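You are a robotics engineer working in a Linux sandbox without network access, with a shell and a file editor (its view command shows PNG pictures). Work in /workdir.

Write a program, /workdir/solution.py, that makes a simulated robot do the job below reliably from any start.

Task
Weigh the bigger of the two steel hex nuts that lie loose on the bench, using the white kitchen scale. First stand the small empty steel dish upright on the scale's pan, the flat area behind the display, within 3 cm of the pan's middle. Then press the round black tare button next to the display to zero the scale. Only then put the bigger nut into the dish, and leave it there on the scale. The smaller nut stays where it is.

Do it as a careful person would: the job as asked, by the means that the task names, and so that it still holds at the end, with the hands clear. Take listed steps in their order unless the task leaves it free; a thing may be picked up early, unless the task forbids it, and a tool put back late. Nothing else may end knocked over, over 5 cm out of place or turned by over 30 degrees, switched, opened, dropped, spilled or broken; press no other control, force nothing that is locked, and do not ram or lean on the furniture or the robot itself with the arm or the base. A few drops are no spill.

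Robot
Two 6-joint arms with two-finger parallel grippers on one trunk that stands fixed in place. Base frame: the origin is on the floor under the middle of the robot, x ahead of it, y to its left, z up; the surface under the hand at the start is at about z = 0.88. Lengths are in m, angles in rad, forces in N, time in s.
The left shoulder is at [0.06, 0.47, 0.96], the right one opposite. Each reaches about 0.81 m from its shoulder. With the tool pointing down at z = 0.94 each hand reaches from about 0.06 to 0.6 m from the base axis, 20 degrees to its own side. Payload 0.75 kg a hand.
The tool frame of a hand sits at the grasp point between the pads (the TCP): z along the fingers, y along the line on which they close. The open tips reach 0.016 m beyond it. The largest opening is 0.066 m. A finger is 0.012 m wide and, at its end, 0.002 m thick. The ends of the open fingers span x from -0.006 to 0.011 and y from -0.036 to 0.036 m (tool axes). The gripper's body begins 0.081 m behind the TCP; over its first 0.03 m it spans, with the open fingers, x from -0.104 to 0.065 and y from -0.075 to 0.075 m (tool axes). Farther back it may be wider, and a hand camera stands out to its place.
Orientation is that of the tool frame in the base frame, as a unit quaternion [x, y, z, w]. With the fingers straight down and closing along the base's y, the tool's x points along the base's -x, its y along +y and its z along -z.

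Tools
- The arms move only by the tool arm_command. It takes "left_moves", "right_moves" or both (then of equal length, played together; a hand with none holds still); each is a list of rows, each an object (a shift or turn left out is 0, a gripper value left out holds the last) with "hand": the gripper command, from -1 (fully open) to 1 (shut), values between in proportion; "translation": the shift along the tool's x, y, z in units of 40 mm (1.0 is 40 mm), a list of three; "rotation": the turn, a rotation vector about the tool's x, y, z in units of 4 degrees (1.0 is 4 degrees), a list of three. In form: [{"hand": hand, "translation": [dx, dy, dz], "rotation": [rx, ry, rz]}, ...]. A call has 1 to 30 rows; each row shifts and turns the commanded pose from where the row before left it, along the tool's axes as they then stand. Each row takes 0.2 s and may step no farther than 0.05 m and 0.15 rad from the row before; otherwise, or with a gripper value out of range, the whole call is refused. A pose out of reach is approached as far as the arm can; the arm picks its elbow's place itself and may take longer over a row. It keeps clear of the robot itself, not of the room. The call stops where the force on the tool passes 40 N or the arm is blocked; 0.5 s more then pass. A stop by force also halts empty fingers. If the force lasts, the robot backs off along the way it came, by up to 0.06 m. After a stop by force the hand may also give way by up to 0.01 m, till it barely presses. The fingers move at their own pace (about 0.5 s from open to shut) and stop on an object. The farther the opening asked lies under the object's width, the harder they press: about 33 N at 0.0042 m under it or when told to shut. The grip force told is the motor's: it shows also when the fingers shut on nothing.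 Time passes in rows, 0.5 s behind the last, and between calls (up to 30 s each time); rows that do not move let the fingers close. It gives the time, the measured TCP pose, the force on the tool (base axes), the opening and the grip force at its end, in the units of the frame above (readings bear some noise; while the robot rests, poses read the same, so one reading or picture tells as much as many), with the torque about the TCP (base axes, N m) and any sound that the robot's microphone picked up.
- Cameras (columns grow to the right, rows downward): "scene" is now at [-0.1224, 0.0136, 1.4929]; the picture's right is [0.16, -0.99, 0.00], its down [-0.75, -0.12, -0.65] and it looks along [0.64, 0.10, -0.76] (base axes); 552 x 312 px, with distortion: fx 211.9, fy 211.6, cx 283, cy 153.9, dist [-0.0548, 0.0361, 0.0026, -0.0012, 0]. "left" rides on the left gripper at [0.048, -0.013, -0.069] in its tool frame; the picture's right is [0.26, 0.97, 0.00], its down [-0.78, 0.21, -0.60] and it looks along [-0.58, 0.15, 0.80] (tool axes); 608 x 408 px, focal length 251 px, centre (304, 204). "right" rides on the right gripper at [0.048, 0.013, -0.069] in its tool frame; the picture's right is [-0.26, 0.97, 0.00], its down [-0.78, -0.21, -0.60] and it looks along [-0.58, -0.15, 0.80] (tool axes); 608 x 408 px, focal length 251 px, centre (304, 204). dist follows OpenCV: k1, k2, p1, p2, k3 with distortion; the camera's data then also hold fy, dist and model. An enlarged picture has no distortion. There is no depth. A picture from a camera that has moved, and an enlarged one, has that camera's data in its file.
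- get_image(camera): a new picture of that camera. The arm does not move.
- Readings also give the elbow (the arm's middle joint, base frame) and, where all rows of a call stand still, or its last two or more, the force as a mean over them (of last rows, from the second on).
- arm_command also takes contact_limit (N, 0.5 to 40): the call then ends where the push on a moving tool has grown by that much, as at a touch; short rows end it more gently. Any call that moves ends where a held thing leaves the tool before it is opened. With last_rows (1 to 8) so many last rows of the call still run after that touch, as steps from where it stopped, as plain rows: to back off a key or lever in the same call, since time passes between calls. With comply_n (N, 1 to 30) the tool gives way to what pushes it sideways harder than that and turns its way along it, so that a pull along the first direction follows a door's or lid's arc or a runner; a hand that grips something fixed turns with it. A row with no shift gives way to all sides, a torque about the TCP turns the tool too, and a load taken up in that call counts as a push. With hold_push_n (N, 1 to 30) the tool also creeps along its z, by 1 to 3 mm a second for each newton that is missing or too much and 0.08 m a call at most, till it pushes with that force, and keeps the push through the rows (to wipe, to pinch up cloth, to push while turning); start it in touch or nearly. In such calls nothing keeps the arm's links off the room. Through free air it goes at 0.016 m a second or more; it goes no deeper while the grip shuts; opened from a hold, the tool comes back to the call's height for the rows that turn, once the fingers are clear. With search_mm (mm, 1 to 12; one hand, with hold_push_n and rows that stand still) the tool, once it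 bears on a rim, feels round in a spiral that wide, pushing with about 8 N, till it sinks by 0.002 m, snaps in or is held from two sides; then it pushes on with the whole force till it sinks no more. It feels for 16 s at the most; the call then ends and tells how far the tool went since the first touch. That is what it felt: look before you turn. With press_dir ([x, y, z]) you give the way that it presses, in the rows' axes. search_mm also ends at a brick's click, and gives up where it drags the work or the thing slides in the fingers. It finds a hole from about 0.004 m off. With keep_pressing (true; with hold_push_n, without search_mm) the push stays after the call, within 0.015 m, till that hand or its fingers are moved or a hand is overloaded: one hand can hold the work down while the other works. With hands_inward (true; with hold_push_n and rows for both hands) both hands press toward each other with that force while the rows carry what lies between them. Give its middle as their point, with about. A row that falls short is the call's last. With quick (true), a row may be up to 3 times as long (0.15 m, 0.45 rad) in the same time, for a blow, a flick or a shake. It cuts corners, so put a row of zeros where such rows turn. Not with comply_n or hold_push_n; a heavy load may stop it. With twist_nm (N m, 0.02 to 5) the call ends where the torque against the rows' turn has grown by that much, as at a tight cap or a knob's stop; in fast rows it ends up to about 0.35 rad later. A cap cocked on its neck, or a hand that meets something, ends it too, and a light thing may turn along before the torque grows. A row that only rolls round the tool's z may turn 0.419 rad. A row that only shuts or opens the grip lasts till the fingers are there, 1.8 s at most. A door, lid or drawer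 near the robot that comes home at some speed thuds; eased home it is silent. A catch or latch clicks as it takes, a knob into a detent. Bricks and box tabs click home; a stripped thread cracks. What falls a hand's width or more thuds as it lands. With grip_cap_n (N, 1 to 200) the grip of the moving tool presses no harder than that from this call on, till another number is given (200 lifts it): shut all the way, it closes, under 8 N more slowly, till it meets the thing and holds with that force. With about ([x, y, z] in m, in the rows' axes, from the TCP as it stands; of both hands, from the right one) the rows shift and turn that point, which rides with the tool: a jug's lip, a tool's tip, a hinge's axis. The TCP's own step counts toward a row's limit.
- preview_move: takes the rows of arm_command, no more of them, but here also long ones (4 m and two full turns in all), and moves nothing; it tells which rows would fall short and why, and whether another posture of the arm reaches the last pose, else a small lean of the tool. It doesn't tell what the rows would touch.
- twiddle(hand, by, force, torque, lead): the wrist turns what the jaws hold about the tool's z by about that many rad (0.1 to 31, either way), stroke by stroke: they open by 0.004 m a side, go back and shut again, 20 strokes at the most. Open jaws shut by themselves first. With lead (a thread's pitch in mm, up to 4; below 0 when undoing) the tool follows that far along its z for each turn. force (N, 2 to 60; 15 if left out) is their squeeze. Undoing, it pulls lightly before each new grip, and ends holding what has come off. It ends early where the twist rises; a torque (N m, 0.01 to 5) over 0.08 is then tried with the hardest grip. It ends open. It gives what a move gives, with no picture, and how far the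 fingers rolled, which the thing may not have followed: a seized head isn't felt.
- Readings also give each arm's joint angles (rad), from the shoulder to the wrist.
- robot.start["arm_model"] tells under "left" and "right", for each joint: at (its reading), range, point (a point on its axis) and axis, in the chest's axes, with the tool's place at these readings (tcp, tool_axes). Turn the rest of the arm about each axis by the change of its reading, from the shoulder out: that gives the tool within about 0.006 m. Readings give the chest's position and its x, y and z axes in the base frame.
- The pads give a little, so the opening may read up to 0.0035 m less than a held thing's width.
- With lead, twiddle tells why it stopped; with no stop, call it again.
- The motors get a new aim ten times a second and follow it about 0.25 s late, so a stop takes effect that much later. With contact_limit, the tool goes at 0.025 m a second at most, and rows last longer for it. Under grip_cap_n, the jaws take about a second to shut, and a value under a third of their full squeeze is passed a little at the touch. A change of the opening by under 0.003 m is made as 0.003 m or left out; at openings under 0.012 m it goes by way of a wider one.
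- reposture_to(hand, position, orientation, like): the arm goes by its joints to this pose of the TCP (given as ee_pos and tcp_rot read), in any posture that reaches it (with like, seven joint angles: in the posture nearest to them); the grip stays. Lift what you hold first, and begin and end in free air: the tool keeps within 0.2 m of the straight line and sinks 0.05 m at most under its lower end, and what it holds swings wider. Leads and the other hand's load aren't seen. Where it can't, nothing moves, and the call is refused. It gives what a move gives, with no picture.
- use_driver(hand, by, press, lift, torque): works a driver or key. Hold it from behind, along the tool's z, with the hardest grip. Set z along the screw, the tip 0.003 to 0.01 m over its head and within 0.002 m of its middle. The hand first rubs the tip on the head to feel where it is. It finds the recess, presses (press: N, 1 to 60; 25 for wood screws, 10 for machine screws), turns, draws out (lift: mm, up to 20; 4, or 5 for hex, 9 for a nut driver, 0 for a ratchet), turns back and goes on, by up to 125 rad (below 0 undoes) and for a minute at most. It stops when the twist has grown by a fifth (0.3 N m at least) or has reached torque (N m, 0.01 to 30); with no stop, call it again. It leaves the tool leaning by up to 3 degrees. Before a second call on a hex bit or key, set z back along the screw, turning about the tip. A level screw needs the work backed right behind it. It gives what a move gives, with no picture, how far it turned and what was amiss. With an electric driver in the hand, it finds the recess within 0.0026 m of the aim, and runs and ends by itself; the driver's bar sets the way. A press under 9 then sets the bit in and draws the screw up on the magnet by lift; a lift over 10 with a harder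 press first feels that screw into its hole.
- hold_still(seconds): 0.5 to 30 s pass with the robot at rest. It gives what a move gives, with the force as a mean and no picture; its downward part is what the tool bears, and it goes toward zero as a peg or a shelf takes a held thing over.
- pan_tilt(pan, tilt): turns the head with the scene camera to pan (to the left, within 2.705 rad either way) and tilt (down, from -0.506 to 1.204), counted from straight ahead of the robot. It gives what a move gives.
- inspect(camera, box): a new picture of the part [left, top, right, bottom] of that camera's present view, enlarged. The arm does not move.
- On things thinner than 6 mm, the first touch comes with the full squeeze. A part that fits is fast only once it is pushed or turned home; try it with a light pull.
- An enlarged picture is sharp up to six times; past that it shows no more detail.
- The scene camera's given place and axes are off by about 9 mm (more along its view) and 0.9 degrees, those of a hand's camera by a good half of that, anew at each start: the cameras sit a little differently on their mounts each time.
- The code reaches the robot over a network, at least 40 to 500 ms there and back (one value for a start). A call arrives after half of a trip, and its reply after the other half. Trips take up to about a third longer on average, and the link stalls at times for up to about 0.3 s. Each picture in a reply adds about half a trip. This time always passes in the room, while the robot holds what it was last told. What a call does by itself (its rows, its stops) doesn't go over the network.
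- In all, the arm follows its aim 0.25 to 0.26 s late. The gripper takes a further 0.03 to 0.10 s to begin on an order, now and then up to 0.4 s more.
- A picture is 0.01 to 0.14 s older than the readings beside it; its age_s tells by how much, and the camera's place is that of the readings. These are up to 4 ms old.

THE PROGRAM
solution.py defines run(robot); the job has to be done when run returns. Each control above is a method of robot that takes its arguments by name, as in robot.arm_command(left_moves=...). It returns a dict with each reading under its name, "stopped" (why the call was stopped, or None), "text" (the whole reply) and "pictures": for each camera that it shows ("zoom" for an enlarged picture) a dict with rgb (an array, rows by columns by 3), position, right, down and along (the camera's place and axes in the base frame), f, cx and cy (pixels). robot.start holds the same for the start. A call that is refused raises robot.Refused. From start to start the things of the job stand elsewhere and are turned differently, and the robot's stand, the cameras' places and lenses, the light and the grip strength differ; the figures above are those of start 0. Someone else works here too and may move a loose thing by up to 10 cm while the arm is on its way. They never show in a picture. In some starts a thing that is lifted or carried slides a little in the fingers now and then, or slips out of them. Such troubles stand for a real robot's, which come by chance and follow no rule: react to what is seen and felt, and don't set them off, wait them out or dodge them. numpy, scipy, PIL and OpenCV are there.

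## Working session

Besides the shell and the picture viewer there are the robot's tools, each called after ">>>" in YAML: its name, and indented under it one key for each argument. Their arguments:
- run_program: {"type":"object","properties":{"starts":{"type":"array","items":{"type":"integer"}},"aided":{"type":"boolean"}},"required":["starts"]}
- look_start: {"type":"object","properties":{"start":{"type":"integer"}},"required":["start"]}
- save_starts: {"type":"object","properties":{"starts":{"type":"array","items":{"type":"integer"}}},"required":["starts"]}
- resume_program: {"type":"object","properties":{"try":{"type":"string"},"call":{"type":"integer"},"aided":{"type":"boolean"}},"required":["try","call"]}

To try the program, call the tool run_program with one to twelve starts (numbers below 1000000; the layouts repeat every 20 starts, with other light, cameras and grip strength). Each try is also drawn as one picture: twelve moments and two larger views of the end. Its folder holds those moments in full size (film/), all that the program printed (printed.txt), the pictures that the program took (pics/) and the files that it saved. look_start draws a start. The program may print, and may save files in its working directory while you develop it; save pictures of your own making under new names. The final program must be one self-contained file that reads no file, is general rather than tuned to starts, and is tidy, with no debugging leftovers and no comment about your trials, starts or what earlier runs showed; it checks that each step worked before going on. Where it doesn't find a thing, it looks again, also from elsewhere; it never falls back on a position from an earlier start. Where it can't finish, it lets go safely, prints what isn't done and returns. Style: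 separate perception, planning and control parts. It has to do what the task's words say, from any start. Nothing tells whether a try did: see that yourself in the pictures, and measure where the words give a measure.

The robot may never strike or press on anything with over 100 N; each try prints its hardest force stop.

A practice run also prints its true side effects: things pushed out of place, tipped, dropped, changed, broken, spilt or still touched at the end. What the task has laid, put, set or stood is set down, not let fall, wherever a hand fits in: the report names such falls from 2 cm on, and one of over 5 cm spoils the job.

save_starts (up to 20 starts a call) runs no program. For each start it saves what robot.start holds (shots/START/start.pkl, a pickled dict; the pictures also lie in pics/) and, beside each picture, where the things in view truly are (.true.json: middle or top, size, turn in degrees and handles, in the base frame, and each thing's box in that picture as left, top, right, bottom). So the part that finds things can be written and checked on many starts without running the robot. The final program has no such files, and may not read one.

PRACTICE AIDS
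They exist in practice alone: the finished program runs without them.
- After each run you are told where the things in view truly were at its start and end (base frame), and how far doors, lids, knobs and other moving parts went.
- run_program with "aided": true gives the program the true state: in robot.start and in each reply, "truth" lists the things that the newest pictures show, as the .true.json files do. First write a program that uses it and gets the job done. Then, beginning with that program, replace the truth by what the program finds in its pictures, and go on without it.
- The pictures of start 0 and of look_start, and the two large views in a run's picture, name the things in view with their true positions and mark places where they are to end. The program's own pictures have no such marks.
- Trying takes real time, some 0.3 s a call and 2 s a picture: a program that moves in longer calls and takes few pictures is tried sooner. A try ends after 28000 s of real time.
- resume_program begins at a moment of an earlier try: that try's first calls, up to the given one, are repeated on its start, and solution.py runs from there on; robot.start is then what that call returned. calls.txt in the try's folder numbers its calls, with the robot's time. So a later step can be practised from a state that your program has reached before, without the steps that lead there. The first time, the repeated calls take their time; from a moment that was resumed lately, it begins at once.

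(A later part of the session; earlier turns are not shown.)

View /workdir/dev/a.png

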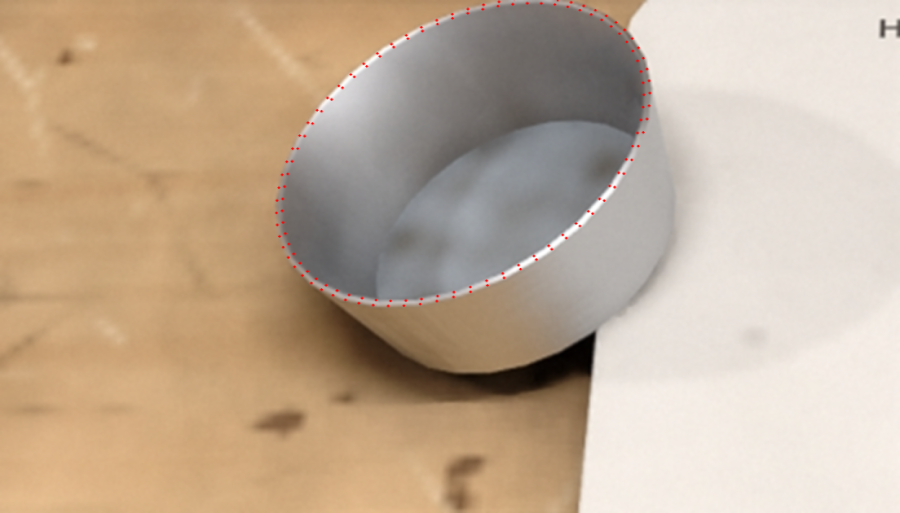

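```bash
cd /workdir/dev && cat p0_head.py p1_see.py
```

```text
"""Weigh the bigger hex nut: dish onto the scale's pan, tare, nut into the dish.

The head camera finds the things and maps the bench's grain. Each hand camera is calibrated on
its own fingertips and located on that map, which corrects the arm's readings; the last
millimetres come from the outline of the thing itself. Lengths are in m, angles in rad.
"""
import math
from dataclasses import dataclass, replace

import cv2
import numpy as np
from scipy.optimize import least_squares
from scipy.spatial.transform import Rotation

DEG = math.pi / 180
UP = np.array([0.0, 0.0, 1.0])
BENCH_Z = 0.88

# The scale's own frame lies in the middle of its top, x from the display towards the pan.
SCALE_HALF = np.array([0.110, 0.085])
SCALE_Z = BENCH_Z + 0.018
SCALE_PLATE = 0.004
PAN = np.array([0.018, 0.0, 0.0])
BUTTON = np.array([-0.086, -0.055, 0.003])
BUTTON_RADIUS = 0.009
DISPLAY = np.array([-0.085, 0.0, 0.0])
DISPLAY_HALF = np.array([0.012, 0.030])

DISH_RADIUS = 0.0477
DISH_HEIGHT = 0.036
DISH_WALL = 0.0015
DISH_SLOPE = 12.5 * DEG

# The hex nuts' widths across the flats.
BIG_WIDTH, SMALL_WIDTH = 0.0264, 0.0166

# The fingertips in the tool frame: far corner, width, and the run of the far edge.
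TIP_Z = 0.015
TIP_X = 0.0005
TIP_WIDTH = 0.0105
FINGER_EDGE = np.array([-0.3615, 0.1, -1.0])
MAX_OPENING = 0.066
EMPTY = 0.0006


class Trouble(Exception):
    """A step did not work; the job looks at the bench again and goes on from what it sees."""


# ==================================================================================== geometry

def turn(vector):
    return Rotation.from_rotvec(np.asarray(vector, float)).as_matrix()


def rotation_vector(matrix):
    return Rotation.from_matrix(matrix).as_rotvec()


def unit(vectors):
    return vectors / np.linalg.norm(vectors, axis=-1, keepdims=True)


def heading(angle):
    return np.stack([np.cos(angle), np.sin(angle), np.zeros_like(angle)], -1)


def flat_distance(a, b):
    return float(np.linalg.norm((np.asarray(a) - b)[:2]))


@dataclass
class Pose:
    p: np.ndarray
    R: np.ndarray

    def __matmul__(self, other):
        if isinstance(other, Pose):
            return Pose(self @ other.p, self.R @ other.R)
        return np.asarray(other) @ self.R.T + self.p

    def inverse(self):
        return Pose(-self.R.T @ self.p, self.R.T)

    def nudged(self, change):
        """Shifted by change[:3] and turned about its own origin by change[3:], in outer axes."""
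        return Pose(self.p + change[:3], turn(change[3:]) @ self.R)

    def shifted(self, shift):
        return Pose(self.p + shift, self.R)

    def lifted(self, height):
        return self.shifted(height * UP)

    def change_to(self, other):
        return np.r_[other.p - self.p, rotation_vector(other.R @ self.R.T)]


def pose_of(change):
    return Pose(change[:3], turn(change[3:6]))


def upright(position, yaw=0.0):
    return Pose(np.array(position, float), turn(UP * yaw))


def yaw_of(pose):
    return math.atan2(pose.R[1, 0], pose.R[0, 0])


def lean_of(pose):
    return math.acos(min(pose.R[2, 2], 1.0))


def wrapped(angle):
    return (angle + math.pi) % (2 * math.pi) - math.pi


class Outline:
    """Points on a thing's edges with the edges' directions, so that outside lies to the right."""

    def __init__(self, points, tangents):
        self.points, self.tangents = np.asarray(points, float), np.asarray(tangents, float)

    def __add__(self, other):
        return Outline(np.vstack([self.points, other.points]),
                       np.vstack([self.tangents, other.tangents]))

    def __len__(self):
        return len(self.points)

    def placed(self, pose):
        return Outline(pose @ self.points, self.tangents @ pose.R.T)

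    def flipped(self):
        return Outline(self.points, -self.tangents)

    @staticmethod
    def line(a, b, count, margin=0.0):
        along = np.linspace(margin, 1 - margin, count)[:, None]
        return Outline(a + along * (b - a), np.tile(unit(b - a), (count, 1)))

    @staticmethod
    def circle(radius, count, centre=0.0):
        angles = np.arange(count) * 2 * math.pi / count
        return Outline(centre + radius * heading(angles), heading(angles + math.pi / 2))

    @staticmethod
    def polygon(corners, count, margin):
        sides = [Outline.line(a, b, count, margin)
                 for a, b in zip(corners, np.roll(corners, -1, 0))]
        return sum(sides[1:], sides[0])

    @staticmethod
    def rectangle(half, count, margin, centre=0.0):
        signs = np.array([[1, -1, 0], [1, 1, 0], [-1, 1, 0], [-1, -1, 0]])
        return Outline.polygon(centre + signs * np.r_[half, 0], count, margin)


@dataclass
class Grid:
    """A raster over the bench: rows run along x, columns along y."""
    origin: np.ndarray
    step: float
    shape: tuple

    @staticmethod
    def around(centre, half, step):
        half = np.broadcast_to(half, 2)
        return Grid(np.asarray(centre)[:2] - half, step, tuple((2 * half / step).astype(int) + 1))

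    def with_step(self, step):
        return Grid(self.origin, step, tuple(int(n * self.step / step) for n in self.shape))

    def pixels(self, points):
        return ((points[..., :2] - self.origin) / self.step)[..., ::-1]

    def place(self, cells, z):
        xy = self.origin + np.asarray(cells, float) * self.step
        return np.concatenate([xy, np.full(xy.shape[:-1] + (1,), z)], -1)

    def points(self, z):
        return self.place(np.moveaxis(np.indices(self.shape), 0, -1), z)


# ================================================================================== perception

def sample(image, pixels):
    pixels = np.clip(pixels, -1e4, 1e4).astype(np.float32)
    return cv2.remap(image, pixels[..., 0], pixels[..., 1], cv2.INTER_LINEAR,
                     borderMode=cv2.BORDER_REPLICATE)


def blur(image, sigma):
    return cv2.GaussianBlur(image, (0, 0), sigma)


def disc(radius):
    return cv2.getStructuringElement(cv2.MORPH_ELLIPSE, (2 * radius + 1,) * 2)


@dataclass
class View:
    """An undistorted picture, the pose of its camera and the pixels that nothing hides."""
    rgb: np.ndarray
    pose: Pose
    f: float
    centre: np.ndarray
    clear: np.ndarray

    @staticmethod
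    def of(picture):
        axes = np.column_stack([picture[axis] for axis in ("right", "down", "along")])
        pose = Pose(np.array(picture["position"], float), Rotation.from_matrix(axes).as_matrix())
        rgb = blur(picture["rgb"].astype(np.float32), 0.6)
        centre = np.array([picture["cx"], picture["cy"]]) - 0.5
        return View(rgb, pose, picture["f"], centre, np.ones(rgb.shape[:2], np.float32))

    def project(self, points):
        local = (points - self.pose.p) @ self.pose.R
        return self.centre + self.f * local[..., :2] / np.maximum(local[..., 2:], 1e-4)

    def on_level(self, pixels, z):
        flat = (np.asarray(pixels) - self.centre) / self.f
        rays = np.concatenate([flat, np.ones_like(flat[..., :1])], -1) @ self.pose.R.T
        return self.pose.p + rays * (z - self.pose.p[2]) / rays[..., 2:]

    def shows(self, pixels):
        inside = np.all((pixels > 1) & (pixels < np.array(self.rgb.shape[1::-1]) - 2), -1)
        return inside & (sample(self.clear, pixels.reshape(-1, *pixels.shape[-2:])) > 0.99
                         ).reshape(inside.shape)

    def colours(self, points):
        """The picture's colours at a raster of points in the room, and which of them it shows."""
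        pixels = self.project(points)
        return sample(self.rgb, pixels), self.shows(pixels)

    def pixels_per_m(self, point):
        return self.f / ((point - self.pose.p) @ self.pose.R[:, 2])

    def without(self, points):
        """The same view with what lies behind the hull of these points masked."""
        hull = cv2.convexHull(np.clip(self.project(points), -1e4, 1e4).astype(np.int32))
        hidden = cv2.fillConvexPoly(np.zeros(self.clear.shape, np.uint8), hull, 1)
        return replace(self, clear=self.clear * (cv2.dilate(hidden, disc(4)) == 0))

    def without_dark(self):
        """The same view with the robot's own black parts masked."""
        level = self.rgb.max(2)
        dark = (level < 0.42 * np.percentile(level, 80)).astype(np.uint8)
        _, labels, stats, _ = cv2.connectedComponentsWithStats(dark)
        big = (stats[:, cv2.CC_STAT_AREA] > 0.02 * dark.size)[labels] & (dark > 0)
        hidden = cv2.dilate(big.astype(np.uint8), disc(3))
        return replace(self, clear=self.clear * (hidden == 0))


def warmth(rgb):
    """About 0.7 on wood and near zero on steel and white, in any light."""
    return np.log((rgb[..., 0] + 4) / (rgb[..., 2] + 4))


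def find_edges(view, outline, reach, signed):
    """The strongest edge within reach pixels of each outline point, across the outline.

    With signed, only edges count that are brighter in blue on the inside.
    Returns the edges' pixels, the outline's outward normals and the edges' contrasts.
    """
    pixels = view.project(outline.points)
    along = unit(view.project(outline.points + 1e-4 * outline.tangents) - pixels)
    normals = along[:, ::-1] * [-1, 1]
    offsets = np.arange(-reach - 1, reach + 1.01, 0.5)
    across = pixels[:, None] + offsets[:, None] * normals[:, None]
    profile = sum(sample(view.rgb, across + k * along[:, None]) for k in (-1, 0, 1)) / 3
    step = (profile[:, :-2] - profile[:, 2:]) / (profile[:, :-2] + profile[:, 2:] + 20).mean(
        -1, keepdims=True) * 2
    contrast = step[..., 2] if signed else np.linalg.norm(step, axis=-1) / math.sqrt(3)
    shown = view.shows(across)
    contrast = np.where(shown[:, :-2] & shown[:, 2:], contrast, 0)
    offsets = offsets[1:-1]
    best = 1 + np.argmax(contrast[:, 1:-1] * (1 - 0.3 * (offsets[1:-1] / reach) ** 2), 1)
    before, peak, after = (contrast[np.arange(len(best)), best + k] for k in (-1, 0, 1))
    fine = np.clip(0.5 * (after - before) / np.maximum(2 * peak - before - after, 1e-6), -1, 1)
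    found = pixels + (offsets[best] + 0.5 * fine)[:, None] * normals
    return found, normals, np.where(view.shows(pixels), np.maximum(peak, 1e-6), 0)


@dataclass
class Fit:
    change: np.ndarray
    shown: float
    support: float


def fit_outline(model, spread, reaches, signed=False, faintest=0.025):
    """Finds the change of a model's numbers that lays its outline on a picture's edges.

    model(change) gives the view and the outline; spread says how far each number may be off.
    The fit tells which share of the outline is in view, and which share of that lies on edges.
    """
    spread = np.asarray(spread, float)
    scaled = np.zeros(len(spread))

    def misses(values):
        view, outline = model(values * spread)
        return np.sum((view.project(outline.points) - found) * normals, 1)

    for reach in reaches:
        found, normals, contrast = find_edges(*model(scaled * spread), reach, signed)
        usable = contrast > faintest
        for tolerance in np.array([0.6, 0.3, 0.2]) * reach:
            miss = misses(scaled)
            slopes = np.column_stack([(misses(scaled + 0.01 * axis) - miss) / 0.01
                                      for axis in np.eye(len(spread))])
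            weights = usable / (1 + (miss / tolerance) ** 2) ** 2 / max(tolerance, 1.0) ** 2
            scaled = scaled - np.linalg.solve(
                slopes.T @ (weights[:, None] * slopes) + np.eye(len(spread)),
                slopes.T @ (weights * miss) + scaled)
    on_edge = usable & (np.abs(misses(scaled)) < 0.5 * reaches[-1])
    shown = contrast > 0
    return Fit(scaled * spread, shown.mean(), on_edge.sum() / max(shown.sum(), 1))


# ---------------------------------------------------------------- the fingers and the bench map

def finger_corners(opening):
    """For each finger: the tip's near corner, its far corner and a point up the far edge."""
    corners = []
    for side in (-1, 1):
        far = np.array([TIP_X, side * opening / 2, TIP_Z])
        corners.append((far + [TIP_WIDTH, 0, 0], far, far + 0.014 * FINGER_EDGE * [1, side, 1]))
    return corners


def calibrate_on_fingers(view, opening):
    """The hand camera's true pose in the tool frame, or None; the view holds its nominal one."""
    (near_a, far_a, up_a), (near_b, far_b, up_b) = finger_corners(opening)
    fingers = [(Outline.line(near_a, far_a, 10, 0.2) + Outline.line(far_a, up_a, 14, 0.1)),
               (Outline.line(near_b, far_b, 10, 0.2) + Outline.line(far_b, up_b, 14, 0.1)).flipped()]
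    dark = (1 - view.rgb.max(2) / (0.7 * np.percentile(view.rgb.max(2), 75))).clip(0, 0.5) * 2
    shifts = np.moveaxis(np.mgrid[-50:51, -50:51], 0, -1)
    corners = []
    for finger, far in zip(fingers, (far_a, far_b)):
        pixels = view.project(finger.points)
        normals = unit(view.project(finger.points + 1e-4 * finger.tangents) - pixels)[:, ::-1] * [-1, 1]
        score = sum(sample(dark, shifts + pixel + 3 * normal) - sample(dark, shifts + pixel - 3 * normal)
                    for pixel, normal in zip(pixels, normals))
        corners.append(view.project(far) + shifts.reshape(-1, 2)[np.argmax(blur(score, 1.5))])
    shift = least_squares(lambda s: (view.project(np.array([far_a, far_b]) - s) - corners).ravel(),
                          np.zeros(3), x_scale=0.01).x
    rough = view.pose.shifted(shift)
    fit = fit_outline(lambda c: (replace(view, pose=rough.nudged(c)), fingers[0] + fingers[1]),
                      [0.003] * 3 + [0.6 * DEG] * 3, (5, 3, 2), signed=True, faintest=0.1)
    good = fit.support > 0.85 and np.linalg.norm(shift) < 0.03
    return rough.nudged(fit.change) if good else None


def top_down(views, grid, z):
    """The level z as seen from straight above, pieced together from views, and where it shows."""
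    points = grid.points(z)
    image, shown = np.zeros(grid.shape + (3,), np.float32), np.zeros(grid.shape, bool)
    for view in views:
        colours, here = view.colours(points)
        new = here & ~shown
        if (here & shown).sum() > 200:
            colours = colours * np.median(image[here & shown] / (colours[here & shown] + 1e-3), 0)
        image[new] = colours[new]
        shown |= here
    return image, shown


def wooden(image, shown):
    warm = warmth(blur(image, 1.0))
    bright = image[..., 0] > 0.3 * np.percentile(image[shown][:, 0], 75)
    other = shown & ~((warm > 0.45 * np.percentile(warm[shown], 70)) & bright)
    return shown & (cv2.morphologyEx(other.astype(np.uint8), cv2.MORPH_OPEN, disc(2)) == 0)


class BenchMap:
    """The knots and scratches of the bench, by which a hand camera finds its own pose."""
    PATCH = 9

    def __init__(self, views, grid):
        self.grid = grid
        self.grain, usable = self._grain(views)
        marks = cv2.cornerMinEigenVal(self.grain, 9)
        self.usable = usable
        self.marks = np.where(usable, marks, 0)

    def _grain(self, views):
        image, shown = top_down(views, self.grid, BENCH_Z)
        if shown.sum() < 1000:
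            return np.zeros(self.grid.shape, np.float32), np.zeros(self.grid.shape, bool)
        wood = cv2.erode(wooden(image, shown).astype(np.uint8), disc(2)).astype(np.float32)
        level = np.log(image[..., 1] + 10) * wood
        fine, coarse = (blur(level, s) / (blur(wood, s) + 1e-4) for s in (1.0, 4.0))
        usable = cv2.erode(wood, disc(self.PATCH - 3), borderValue=0) > 0
        return (np.tanh((fine - coarse) / 0.08) * wood).astype(np.float32), usable

    def _matches(self, view, search):
        """Marks on the bench, and the pixels at which the view shows them."""
        grain, usable = self._grain([view])
        points = self.grid.points(BENCH_Z)
        near = np.linalg.norm(points - view.pose.p, axis=-1) < 2.2 * (view.pose.p[2] - BENCH_Z) + 0.03
        marks = np.where(usable & near & self.usable, cv2.cornerMinEigenVal(grain, 9), 0)
        cells = np.argwhere((marks == cv2.dilate(marks, disc(6))) & (marks > 0))
        cells = cells[np.argsort(-marks[tuple(cells.T)])][:150]
        size, wide = self.PATCH, self.PATCH + search
        grain, known = np.pad(grain, size), np.pad(self.grain, wide)
        on_map, in_view = [], []
        for row, col in cells:
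            score = cv2.matchTemplate(known[row:row + 2 * wide + 1, col:col + 2 * wide + 1],
                                      grain[row:row + 2 * size + 1, col:col + 2 * size + 1],
                                      cv2.TM_CCOEFF_NORMED)
            r, c = np.unravel_index(np.argmax(score), score.shape)
            if score[r, c] > 0.6 and 0 < r < 2 * search and 0 < c < 2 * search:
                fine = [0.5 * (s[2] - s[0]) / max(2 * s[1] - s[0] - s[2], 1e-6)
                        for s in (score[r - 1:r + 2, c], score[r, c - 1:c + 2])]
                on_map.append(np.array([row + r, col + c]) - search + fine)
                in_view.append((row, col))
        return (self.grid.place(np.reshape(on_map, (-1, 2)), BENCH_Z),
                view.project(self.grid.place(np.reshape(in_view, (-1, 2)), BENCH_Z)))

    def _consensus(self, view, points, pixels):
        lens = np.array([[view.f, 0, view.centre[0]], [0, view.f, view.centre[1]], [0, 0, 1]])
        if len(points) < 6:
            return None
        found, rotation, shift, agree = cv2.solvePnPRansac(
            points, pixels, lens, None, iterationsCount=1500, reprojectionError=2.5,
            confidence=0.9999, flags=cv2.SOLVEPNP_AP3P)
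        if not found or len(agree) < 6:
            return None
        return agree.ravel()

    def locate(self, view, spread):
        """The true pose of the view's camera, or None if it shows too few known marks."""
        scaled, guess = np.zeros(6), view.pose
        first = 2.5 * (spread[0] + spread[3] * (guess.p[2] - BENCH_Z)) / self.grid.step
        for search in (int(np.clip(first, 10, 36)), 8, 3):
            points, pixels = self._matches(view, search)
            agree = self._consensus(view, points, pixels)
            if agree is None:
                return None

            def misses(values):
                trial = replace(view, pose=guess.nudged(values * spread))
                return np.r_[(trial.project(points[agree]) - pixels[agree]).ravel() / 0.7, values]

            fit = least_squares(misses, scaled, loss="soft_l1", f_scale=1.5)
            scaled = fit.x
            view = replace(view, pose=guess.nudged(scaled * spread))
        doubt = np.sqrt(np.diag(np.linalg.inv(fit.jac.T @ fit.jac))) * spread
        sure = len(agree) >= 10 and doubt[3:].max() < 1.0 * DEG and np.abs(scaled).max() < 3.5
        note('locate', len(agree), len(points), (doubt[:3] * 1000).round(1), (doubt[3:] / DEG).round(2), scaled.round(1), sure) #DEV
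        return view.pose if sure else None
```

```bash
cd /workdir/dev && cat p2_things.py p3_plan.py
```

```text
# ------------------------------------------------------------------------------------- the scale

def scale_outline(scale, eye):
    """The scale's edges, display and button as seen from eye, with white on the inside."""
    edges = Outline.rectangle(SCALE_HALF, 24, 0.13)
    facing = np.sum(np.cross(edges.tangents, UP) * (scale.inverse() @ eye - edges.points), 1) > 0
    edges.points[facing, 2] -= SCALE_PLATE
    panel = (Outline.rectangle(DISPLAY_HALF, 6, 0.15, DISPLAY)
             + Outline.circle(BUTTON_RADIUS, 12, BUTTON * [1, 1, 0.6]))
    return (edges + panel.flipped()).placed(scale)


def find_scale(views, area):
    """A rough pose of the white slab of the scale's size, or None."""
    grid = area.with_step(0.002)
    image, shown = top_down(views, grid, SCALE_Z)
    white = shown & (warmth(image) < 0.3) & (image[..., 2] > 0.72 * np.percentile(image[shown][:, 2], 97))
    white = cv2.morphologyEx(white.astype(np.uint8), cv2.MORPH_OPEN, disc(2))
    contours = cv2.findContours(white, cv2.RETR_EXTERNAL, cv2.CHAIN_APPROX_NONE)[0]
    for contour in sorted(contours, key=cv2.contourArea, reverse=True):
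        corners = grid.place(cv2.boxPoints(cv2.minAreaRect(contour))[:, ::-1], SCALE_Z)
        short, long = sorted((corners[1] - corners[0], corners[2] - corners[1]), key=np.linalg.norm)
        if np.abs(np.linalg.norm([long, short], axis=1) - 2 * SCALE_HALF).max() > 0.03:
            continue
        button = Grid.around(BUTTON, 0.012, 0.002).points(0)
        return min((upright(corners.mean(0), math.atan2(way[1], way[0])) for way in (long, -long)),
                   key=lambda pose: sample(image[..., 2], grid.pixels(pose @ button)).min())
    return None


def fit_scale(view, scale, mount_spread):
    """The scale's pose refined on a view, and the camera's offset on its mount; or None."""
    def changed(change):
        moved = upright(scale.p + [change[6], change[7], 0], yaw_of(scale) + change[8])
        return moved, pose_of(change)

    def model(change):
        moved, mount = changed(change)
        return replace(view, pose=view.pose @ mount), scale_outline(moved, view.pose.p)

    fit = fit_outline(model, np.r_[mount_spread, 0.05, 0.05, 0.1], (14, 8, 4, 3, 2, 2), signed=True)
    note('fit_scale', round(fit.shown, 2), round(fit.support, 2)) #DEV
    return changed(fit.change) if fit.shown > 0.5 and fit.support > 0.6 else None


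def locate_on_scale(view, scale, spread):
    """The true pose of a hand's camera by the scale's outline, or None if too little is in view."""
    outline = scale_outline(scale, view.pose.p)
    fit = fit_outline(lambda change: (replace(view, pose=view.pose.nudged(change)), outline),
                      spread, (14, 8, 4, 3, 3), signed=True)
    note('on_scale', round(fit.shown, 2), round(fit.support, 2), (fit.change[:3] * 1000).round(1), (fit.change[3:] / DEG).round(2)) #DEV
    if fit.shown < 0.12:
        return None
    if fit.support < 0.45:
        raise Trouble("the scale is no longer where it was")
    return view.pose.nudged(fit.change)


def read_display(view, scale):
    """True if the display shows zero, False for another weight, None if it can't be read."""
    grid = Grid.around(DISPLAY, DISPLAY_HALF - 0.0005, 0.00025)
    colours, shown = view.colours(scale @ grid.points(0))
    if not shown.all():
        return None
    level = colours[::-1, ::-1, 1]
    ink = (level < 0.55 * np.median(level)).astype(np.uint8)
    _, labels, stats, _ = cv2.connectedComponentsWithStats(ink)
    glyphs = sorted((k for k in range(1, len(stats)) if stats[k, cv2.CC_STAT_AREA] > 60),
                    key=lambda k: stats[k, cv2.CC_STAT_LEFT])
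    if len(glyphs) < 2:
        return None
    left, top, width, height, _ = stats[glyphs[0]]
    digit = labels[top:top + height, left:left + width] == glyphs[0]
    hollow = not digit[height // 3:2 * height // 3, width // 2].any()
    closed = digit[height // 2, :width // 2].any() and digit[height // 2, width // 2:].any()
    return bool(len(glyphs) == 2 and width < height and hollow and closed)


# ------------------------------------------------------------------------- the dish and the nuts

UPRIGHT = 4 * DEG


@dataclass(frozen=True)
class Shape:
    """A steel thing, in a frame that lies in the middle of its top."""
    name: str
    radius: float
    height: float
    edges: Outline
    bright_inside: bool
    steel: np.ndarray
    yaws: tuple

    def hull(self, pose):
        ring = Outline.circle(self.radius, 16).points
        return pose @ np.vstack([ring, ring - self.height * UP])


def hex_nut(name, width):
    """A nut whose y runs across two flats."""
    radius = width / math.sqrt(3)
    corners = radius * heading(np.arange(6) * 60 * DEG)
    edges = Outline.polygon(corners, 7, 0.16) + Outline.polygon(0.43 * corners, 3, 0.25)
    return Shape(name, radius, 0.5 * width, edges, False, Outline.circle(0.37 * width, 18).points,
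                 tuple(np.arange(6) * 10 * DEG))


BIG_NUT = hex_nut("bigger nut", BIG_WIDTH)
SMALL_NUT = hex_nut("smaller nut", SMALL_WIDTH)
RIM = Outline.circle(DISH_RADIUS, 72) + Outline.circle(DISH_RADIUS - DISH_WALL, 72).flipped()
DISH = Shape("dish", DISH_RADIUS, DISH_HEIGHT, RIM, True,
             Outline.circle(0.8 * DISH_RADIUS, 24).points, (0.0,))


def edge_field(image, shown):
    """Edge directions as doubled angles, each with a length that saturates at 1."""
    level = np.log(image + 10)
    along_x, along_y = (cv2.Sobel(level, cv2.CV_32F, *order, scale=1 / 8)
                        for order in ((0, 1), (1, 0)))
    xx, yy, xy = ((a * b).mean(2) for a, b in
                  ((along_x, along_x), (along_y, along_y), (along_x, along_y)))
    weight = cv2.erode(shown.astype(np.float32), disc(2)) / (xx + yy + 0.02 ** 2)
    return (xx - yy) * weight, 2 * xy * weight


def outline_scores(field, grid, points, tangents):
    """How well an outline lies on the field's edges, for each place of its middle."""
    cells = np.rint(points[:, :2] / grid.step).astype(int)
    size = np.abs(cells).max()
    across = 2 * np.arctan2(tangents[:, 1], tangents[:, 0]) + math.pi
    score = 0
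    for part, weights in zip(field, (np.cos(across), np.sin(across))):
        kernel = np.zeros((2 * size + 1,) * 2, np.float32)
        np.add.at(kernel, tuple((cells + size).T), weights / len(cells))
        score = score + cv2.filter2D(part, -1, kernel, borderType=cv2.BORDER_CONSTANT)
    return score


def candidates(views, area, shape, poses):
    """Scores and poses for the places where the views show the shape in one of these poses.

    The poses are of equal height, and are shifted over the area at that height.
    """
    z, view = poses[0].p[2], views[0]
    grid = area.with_step(max(0.001, shape.radius / 30))
    field = edge_field(*top_down(views, grid, z))
    scores = []
    for pose in poses:
        edges = shape.edges.placed(pose)
        points, ahead = (view.on_level(view.project(edges.points + step * edges.tangents), z)
                         for step in (0, 1e-4))
        scores.append(outline_scores(field, grid, points - pose.p, ahead - points))
    best, which = np.max(scores, 0), np.argmax(scores, 0)
    cells = np.argwhere((best == cv2.dilate(best, disc(8))) & (best > 0.2))
    return [(best[row, col], Pose(grid.place((row, col), z), poses[which[row, col]].R))
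            for row, col in cells[np.argsort(-best[tuple(cells.T)])][:3]]


def fit_shape(view, shape, pose, spread, reach, pivot=None):
    """The shape's pose refined on a view, or None if it is not within reach (m) of there.

    spread says how far it may shift along and turn about the axes of pivot, or its own.
    """
    pivot = pivot or pose
    local = pivot.inverse() @ pose
    pixels = max(reach * view.pixels_per_m(pose.p), 4)
    fit = fit_outline(lambda change: (view, shape.edges.placed(pivot @ pose_of(change) @ local)),
                      spread, (pixels, max(pixels / 2, 3), 3, 3, 2), shape.bright_inside)
    pose = pivot @ pose_of(fit.change) @ local
    colours, shown = view.colours((pose @ shape.steel)[None])
    steely = shown.any() and np.median(warmth(colours[shown])) < 0.33
    note('fit', shape.name, round(fit.shown, 2), round(fit.support, 2), steely, (fit.change[:3] * 1000).round(1), (fit.change[3:] / DEG).round(1), draw=(view, shape.edges.placed(pose))) #DEV
    enough = 0.42 if shape is DISH else 0.65
    return pose if fit.shown > 0.2 and fit.support > enough and steely else None


def refine(view, shape, rough, height_doubt):
    """A rough pose refined; a thing that leans may be higher, lower or lean otherwise."""
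    if lean_of(rough) > UPRIGHT:
        return fit_shape(view, shape, rough, [0.005, 0.005, 0.006, 5 * DEG, 5 * DEG, 10 * DEG], 0.004)
    return fit_shape(view, shape, rough, [0.003, 0.003, height_doubt, 0.3 * DEG, 0.3 * DEG, 10 * DEG], 0.0025)


def find_near(view, shape, expected, reach):
    """The shape's pose in a close view, within reach (m) of where it is expected; or None."""
    area = Grid.around(expected.p, reach + shape.radius, 0.001)
    poses = [expected @ upright([0, 0, 0], yaw) for yaw in shape.yaws]
    for _, rough in candidates([view], area, shape, poses):
        pose = refine(view, shape, rough, 0.003)
        if pose:
            return pose
    return None


def on_scale(point, scale):
    return bool(np.all(np.abs(scale.inverse() @ point)[:2] < SCALE_HALF))


def likely_places(views, area, shape, scale):
    """Rough poses of the shape on the scale, on the bench or across the scale's edge, best first."""
    def search(region, base, leans):
        poses = [Pose(np.r_[scale.p[:2], base + shape.height], turn(lean) @ turn(UP * yaw))
                 for lean in leans for yaw in shape.yaws]
        return candidates(views, region, shape, poses)

    level, round_scale = [np.zeros(3)], Grid.around(scale.p, SCALE_HALF[0] + 2.2 * shape.radius, 0.001)
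    found = [place for place in search(round_scale, SCALE_Z, level) if on_scale(place[1].p, scale)]
    found += [place for place in search(area, BENCH_Z, level) if not on_scale(place[1].p, scale)]
    if shape is DISH:
        leans = [lean * DEG * heading(way * 30 * DEG) for lean in (13, 19, 25) for way in range(12)]
        found += [(score - 0.1, pose) for score, pose in search(round_scale, BENCH_Z + 0.01, leans)]
    found.sort(key=lambda place: -place[0])
    note('likely', shape.name, [(round(float(s), 2), p.p.round(3)) for s, p in found[:3]]) #DEV
    return [pose for score, pose in found[:3] if score > 0.4]


@dataclass
class Layout:
    """Where the things were last seen; zero tells what the display showed."""
    scale: Pose
    zero: bool
    dish: Pose
    nut: Pose
    small_nut: Pose

    @property
    def dish_offset(self):
        """How far the dish is from standing upright on the middle of the pan."""
        stands = lean_of(self.dish) < UPRIGHT and abs(self.dish.p[2] - DISH_HEIGHT - SCALE_Z) < 0.006
        return flat_distance(self.dish.p, self.scale @ PAN) if stands else math.inf

    @property
    def nut_in_dish(self):
        return flat_distance(self.nut.p, self.dish.p) < DISH_RADIUS - 0.01


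# ==================================================================================== planning

MOST_STRETCH = 0.975


class Chain:
    """An arm's kinematics, from the model that the robot gives."""

    def __init__(self, model, chest):
        self.used = [k for k, axis in enumerate(model["axis"]) if np.any(axis)]
        self.rest, self.axes, points, self.limits = (
            np.array(model[key], float)[self.used] for key in ("at", "axis", "point", "range"))
        self.axes, self.points = unit(self.axes), points + chest
        self.tool = Pose(np.add(model["tcp"], chest),
                         Rotation.from_matrix(np.transpose(model["tool_axes"])).as_matrix())
        self.shoulder, elbow, wrist = self.points[[1, 2, 4]]
        self.span = np.linalg.norm(elbow - self.shoulder) + np.linalg.norm(wrist - elbow)
        self.wrist = self.tool.inverse() @ wrist

    def forward(self, joints):
        """The tool's pose and its Jacobian."""
        frame, axes, points = Pose(np.zeros(3), np.eye(3)), [], []
        for axis, point, R in zip(self.axes, self.points, turn(self.axes * (joints - self.rest)[:, None])):
            axes.append(frame.R @ axis)
            points.append(frame @ point)
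            frame = frame @ Pose(point - R @ point, R)
        pose = frame @ self.tool
        return pose, np.hstack([np.cross(axes, pose.p - points), axes]).T

    def solve(self, pose, joints):
        """The joint angles near these that bring the tool as close to the pose as can be."""
        for _ in range(40):
            reached, jacobian = self.forward(joints)
            miss = reached.change_to(pose)
            if np.abs(miss).max() < 1e-5:
                break
            step = np.linalg.solve(jacobian.T @ jacobian + 1e-4 * np.eye(6), jacobian.T @ miss)
            joints = joints + step / max(1, np.abs(step).max() / 0.4)
        return joints

    def stretch(self, pose):
        """The wrist's distance from the shoulder, as a share of the most that the arm gives."""
        return np.linalg.norm(pose @ self.wrist - self.shoulder) / self.span

    def outreach(self, pose):
        return flat_distance(pose @ self.wrist, self.shoulder)

    def within_reach(self, pose):
        """The pose, drawn level towards the shoulder as far as the arm's length needs it."""
        while self.stretch(pose) > MOST_STRETCH:
            pose = pose.shifted(-0.003 * heading(self.bearing(pose.p)))
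        return pose

    def bearing(self, point):
        return math.atan2(*(point - self.shoulder)[1::-1])

    def effort(self, pose):
        """How awkward a pose is for the arm: outstretched, or with the wrist turned far."""
        stretch = self.stretch(pose.lifted(0.05))
        twist = wrapped(facing(pose) - self.bearing(pose.p))
        if stretch > MOST_STRETCH or abs(twist) > 110 * DEG:
            return math.inf
        return (max(stretch - 0.9, 0) / 0.035) ** 2 + (twist / (70 * DEG)) ** 2


def tool_axes(pitch=0.0, roll=0.0):
    """Fingers down and closing along y, their tips swung along x by pitch and along y by roll."""
    return turn([roll, 0, 0]) @ turn([0, -pitch, 0]) @ np.diag([-1.0, 1.0, -1.0])


def facing(tool):
    """The heading that the hand's camera looks towards."""
    return yaw_of(tool) + math.pi


def hold(finger_point, point, axes):
    """The tool's pose with these axes that has finger_point (in its own frame) at point."""
    return Pose(point - axes @ finger_point, axes)


TIP_MIDDLE = np.array([TIP_X + TIP_WIDTH / 2, 0.0, TIP_Z])
TIP_CORNER = np.array([TIP_X + TIP_WIDTH, 0.0, TIP_Z])
PITCHES = np.array([0, 8, 16, 24, 32]) * DEG

# Ways to hold or touch each thing: the tool's poses in the thing's frame, each with its cost.
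DISH_HOLDS = [(hold(TIP_MIDDLE, [0, -side * (DISH_RADIUS - DISH_WALL / 2 - 0.02 * math.tan(DISH_SLOPE)),
                                 -0.02], tool_axes(pitch, side * DISH_SLOPE)).shifted(
                                     [0.007 * math.tan(pitch), 0, 0]), (pitch / (20 * DEG)) ** 2)
              for side in (-1, 1) for pitch in PITCHES]
NUT_HOLDS = [(hold(TIP_CORNER, [-TIP_WIDTH / 2 + 0.005 * math.tan(pitch), 0, 0.0025 - BIG_NUT.height],
                   tool_axes(pitch)), (pitch / (20 * DEG)) ** 2) for pitch in PITCHES]
BUTTON_HOLDS = [(hold(TIP_CORNER, [-0.003, 0, 0], tool_axes(pitch)), (pitch / (20 * DEG)) ** 2)
                for pitch in PITCHES[1:]]


def hand_surface(opening):
    """Points on the wedge-shaped fingers, the camera and the gripper's body, in the tool frame."""
    fingers = [[x, side * (opening / 2 + thick), TIP_Z - up]
               for side in (-1, 1) for up in np.linspace(0, 0.06, 9)
               for x in np.linspace(TIP_X - 0.36 * up, TIP_X + TIP_WIDTH + 0.3 * up, 3)
               for thick in (0, min(0.002 + 0.45 * up, 0.025))]
    camera = [[x, y, -0.054] for x in (0.035, 0.062) for y in (-0.025, 0, 0.025)]
    body = [[x, y, -0.081] for x in (-0.104, 0, 0.065) for y in (-0.075, 0, 0.075)]
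    return np.array(fingers + camera + body)


@dataclass
class Obstacle:
    """A block with round corners under the pose of its top."""
    top: Pose
    half: np.ndarray
    radius: float

    def distance(self, points):
        local = self.top.inverse() @ points
        beside = np.linalg.norm(np.maximum(np.abs(local[:, :2]) - self.half, 0), axis=1)
        return np.maximum(beside - self.radius, local[:, 2]).min()


def obstacles(layout, but):
    """What the hand must keep off while it takes the shape but."""
    things = ((DISH, layout.dish), (BIG_NUT, layout.nut), (SMALL_NUT, layout.small_nut))
    blocks = [Obstacle(pose, np.zeros(2), shape.radius) for shape, pose in things
              if pose and shape is not but]
    target = layout.dish if but is DISH else layout.nut
    if not on_scale(target.p, layout.scale):
        blocks.append(Obstacle(layout.scale.lifted(BUTTON[2]), SCALE_HALF, 0.0))
    return blocks


def spun(pose, count):
    return [pose @ upright([0, 0, 0], yaw) for yaw in np.arange(count) * 2 * math.pi / count]


@dataclass
class Plan:
    """The tool's pose in the thing's frame, and that frame where it is taken and put down."""
    cost: float
    grip: Pose
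    source: Pose
    goal: Pose


def plan_transfer(effort, holds, sources, goals, opening, blocks):
    """The easiest way for this arm to take a thing in one of sources and put it in one of goals."""
    surface = hand_surface(opening)

    def crowding(tool):
        gap = min((block.distance(tool @ surface) for block in blocks), default=math.inf)
        return (max(0.014 - gap, 0) / 0.003) ** 2

    turns = wrapped(np.subtract.outer(*([yaw_of(pose) for pose in poses] for poses in (sources, goals))))
    turning = np.where(np.abs(turns) < 130 * DEG, (turns / (90 * DEG)) ** 2, math.inf)
    plans = []
    for grip, cost in holds:
        take = [effort(pose @ grip) + crowding(pose @ grip) for pose in sources]
        put = [effort(pose @ grip) for pose in goals]
        costs = cost + np.add.outer(take, put) + turning
        source, goal = np.unravel_index(np.argmin(costs), costs.shape)
        plans.append(Plan(costs[source, goal], grip, sources[source], goals[goal]))
    return min(plans, key=lambda plan: plan.cost)


def nearest_turn(pose, like, count):
    """Of a thing's count equal turns, the one that is most like this pose."""
    return min(spun(pose, count), key=lambda turned: abs(wrapped(yaw_of(turned) - yaw_of(like))))
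```

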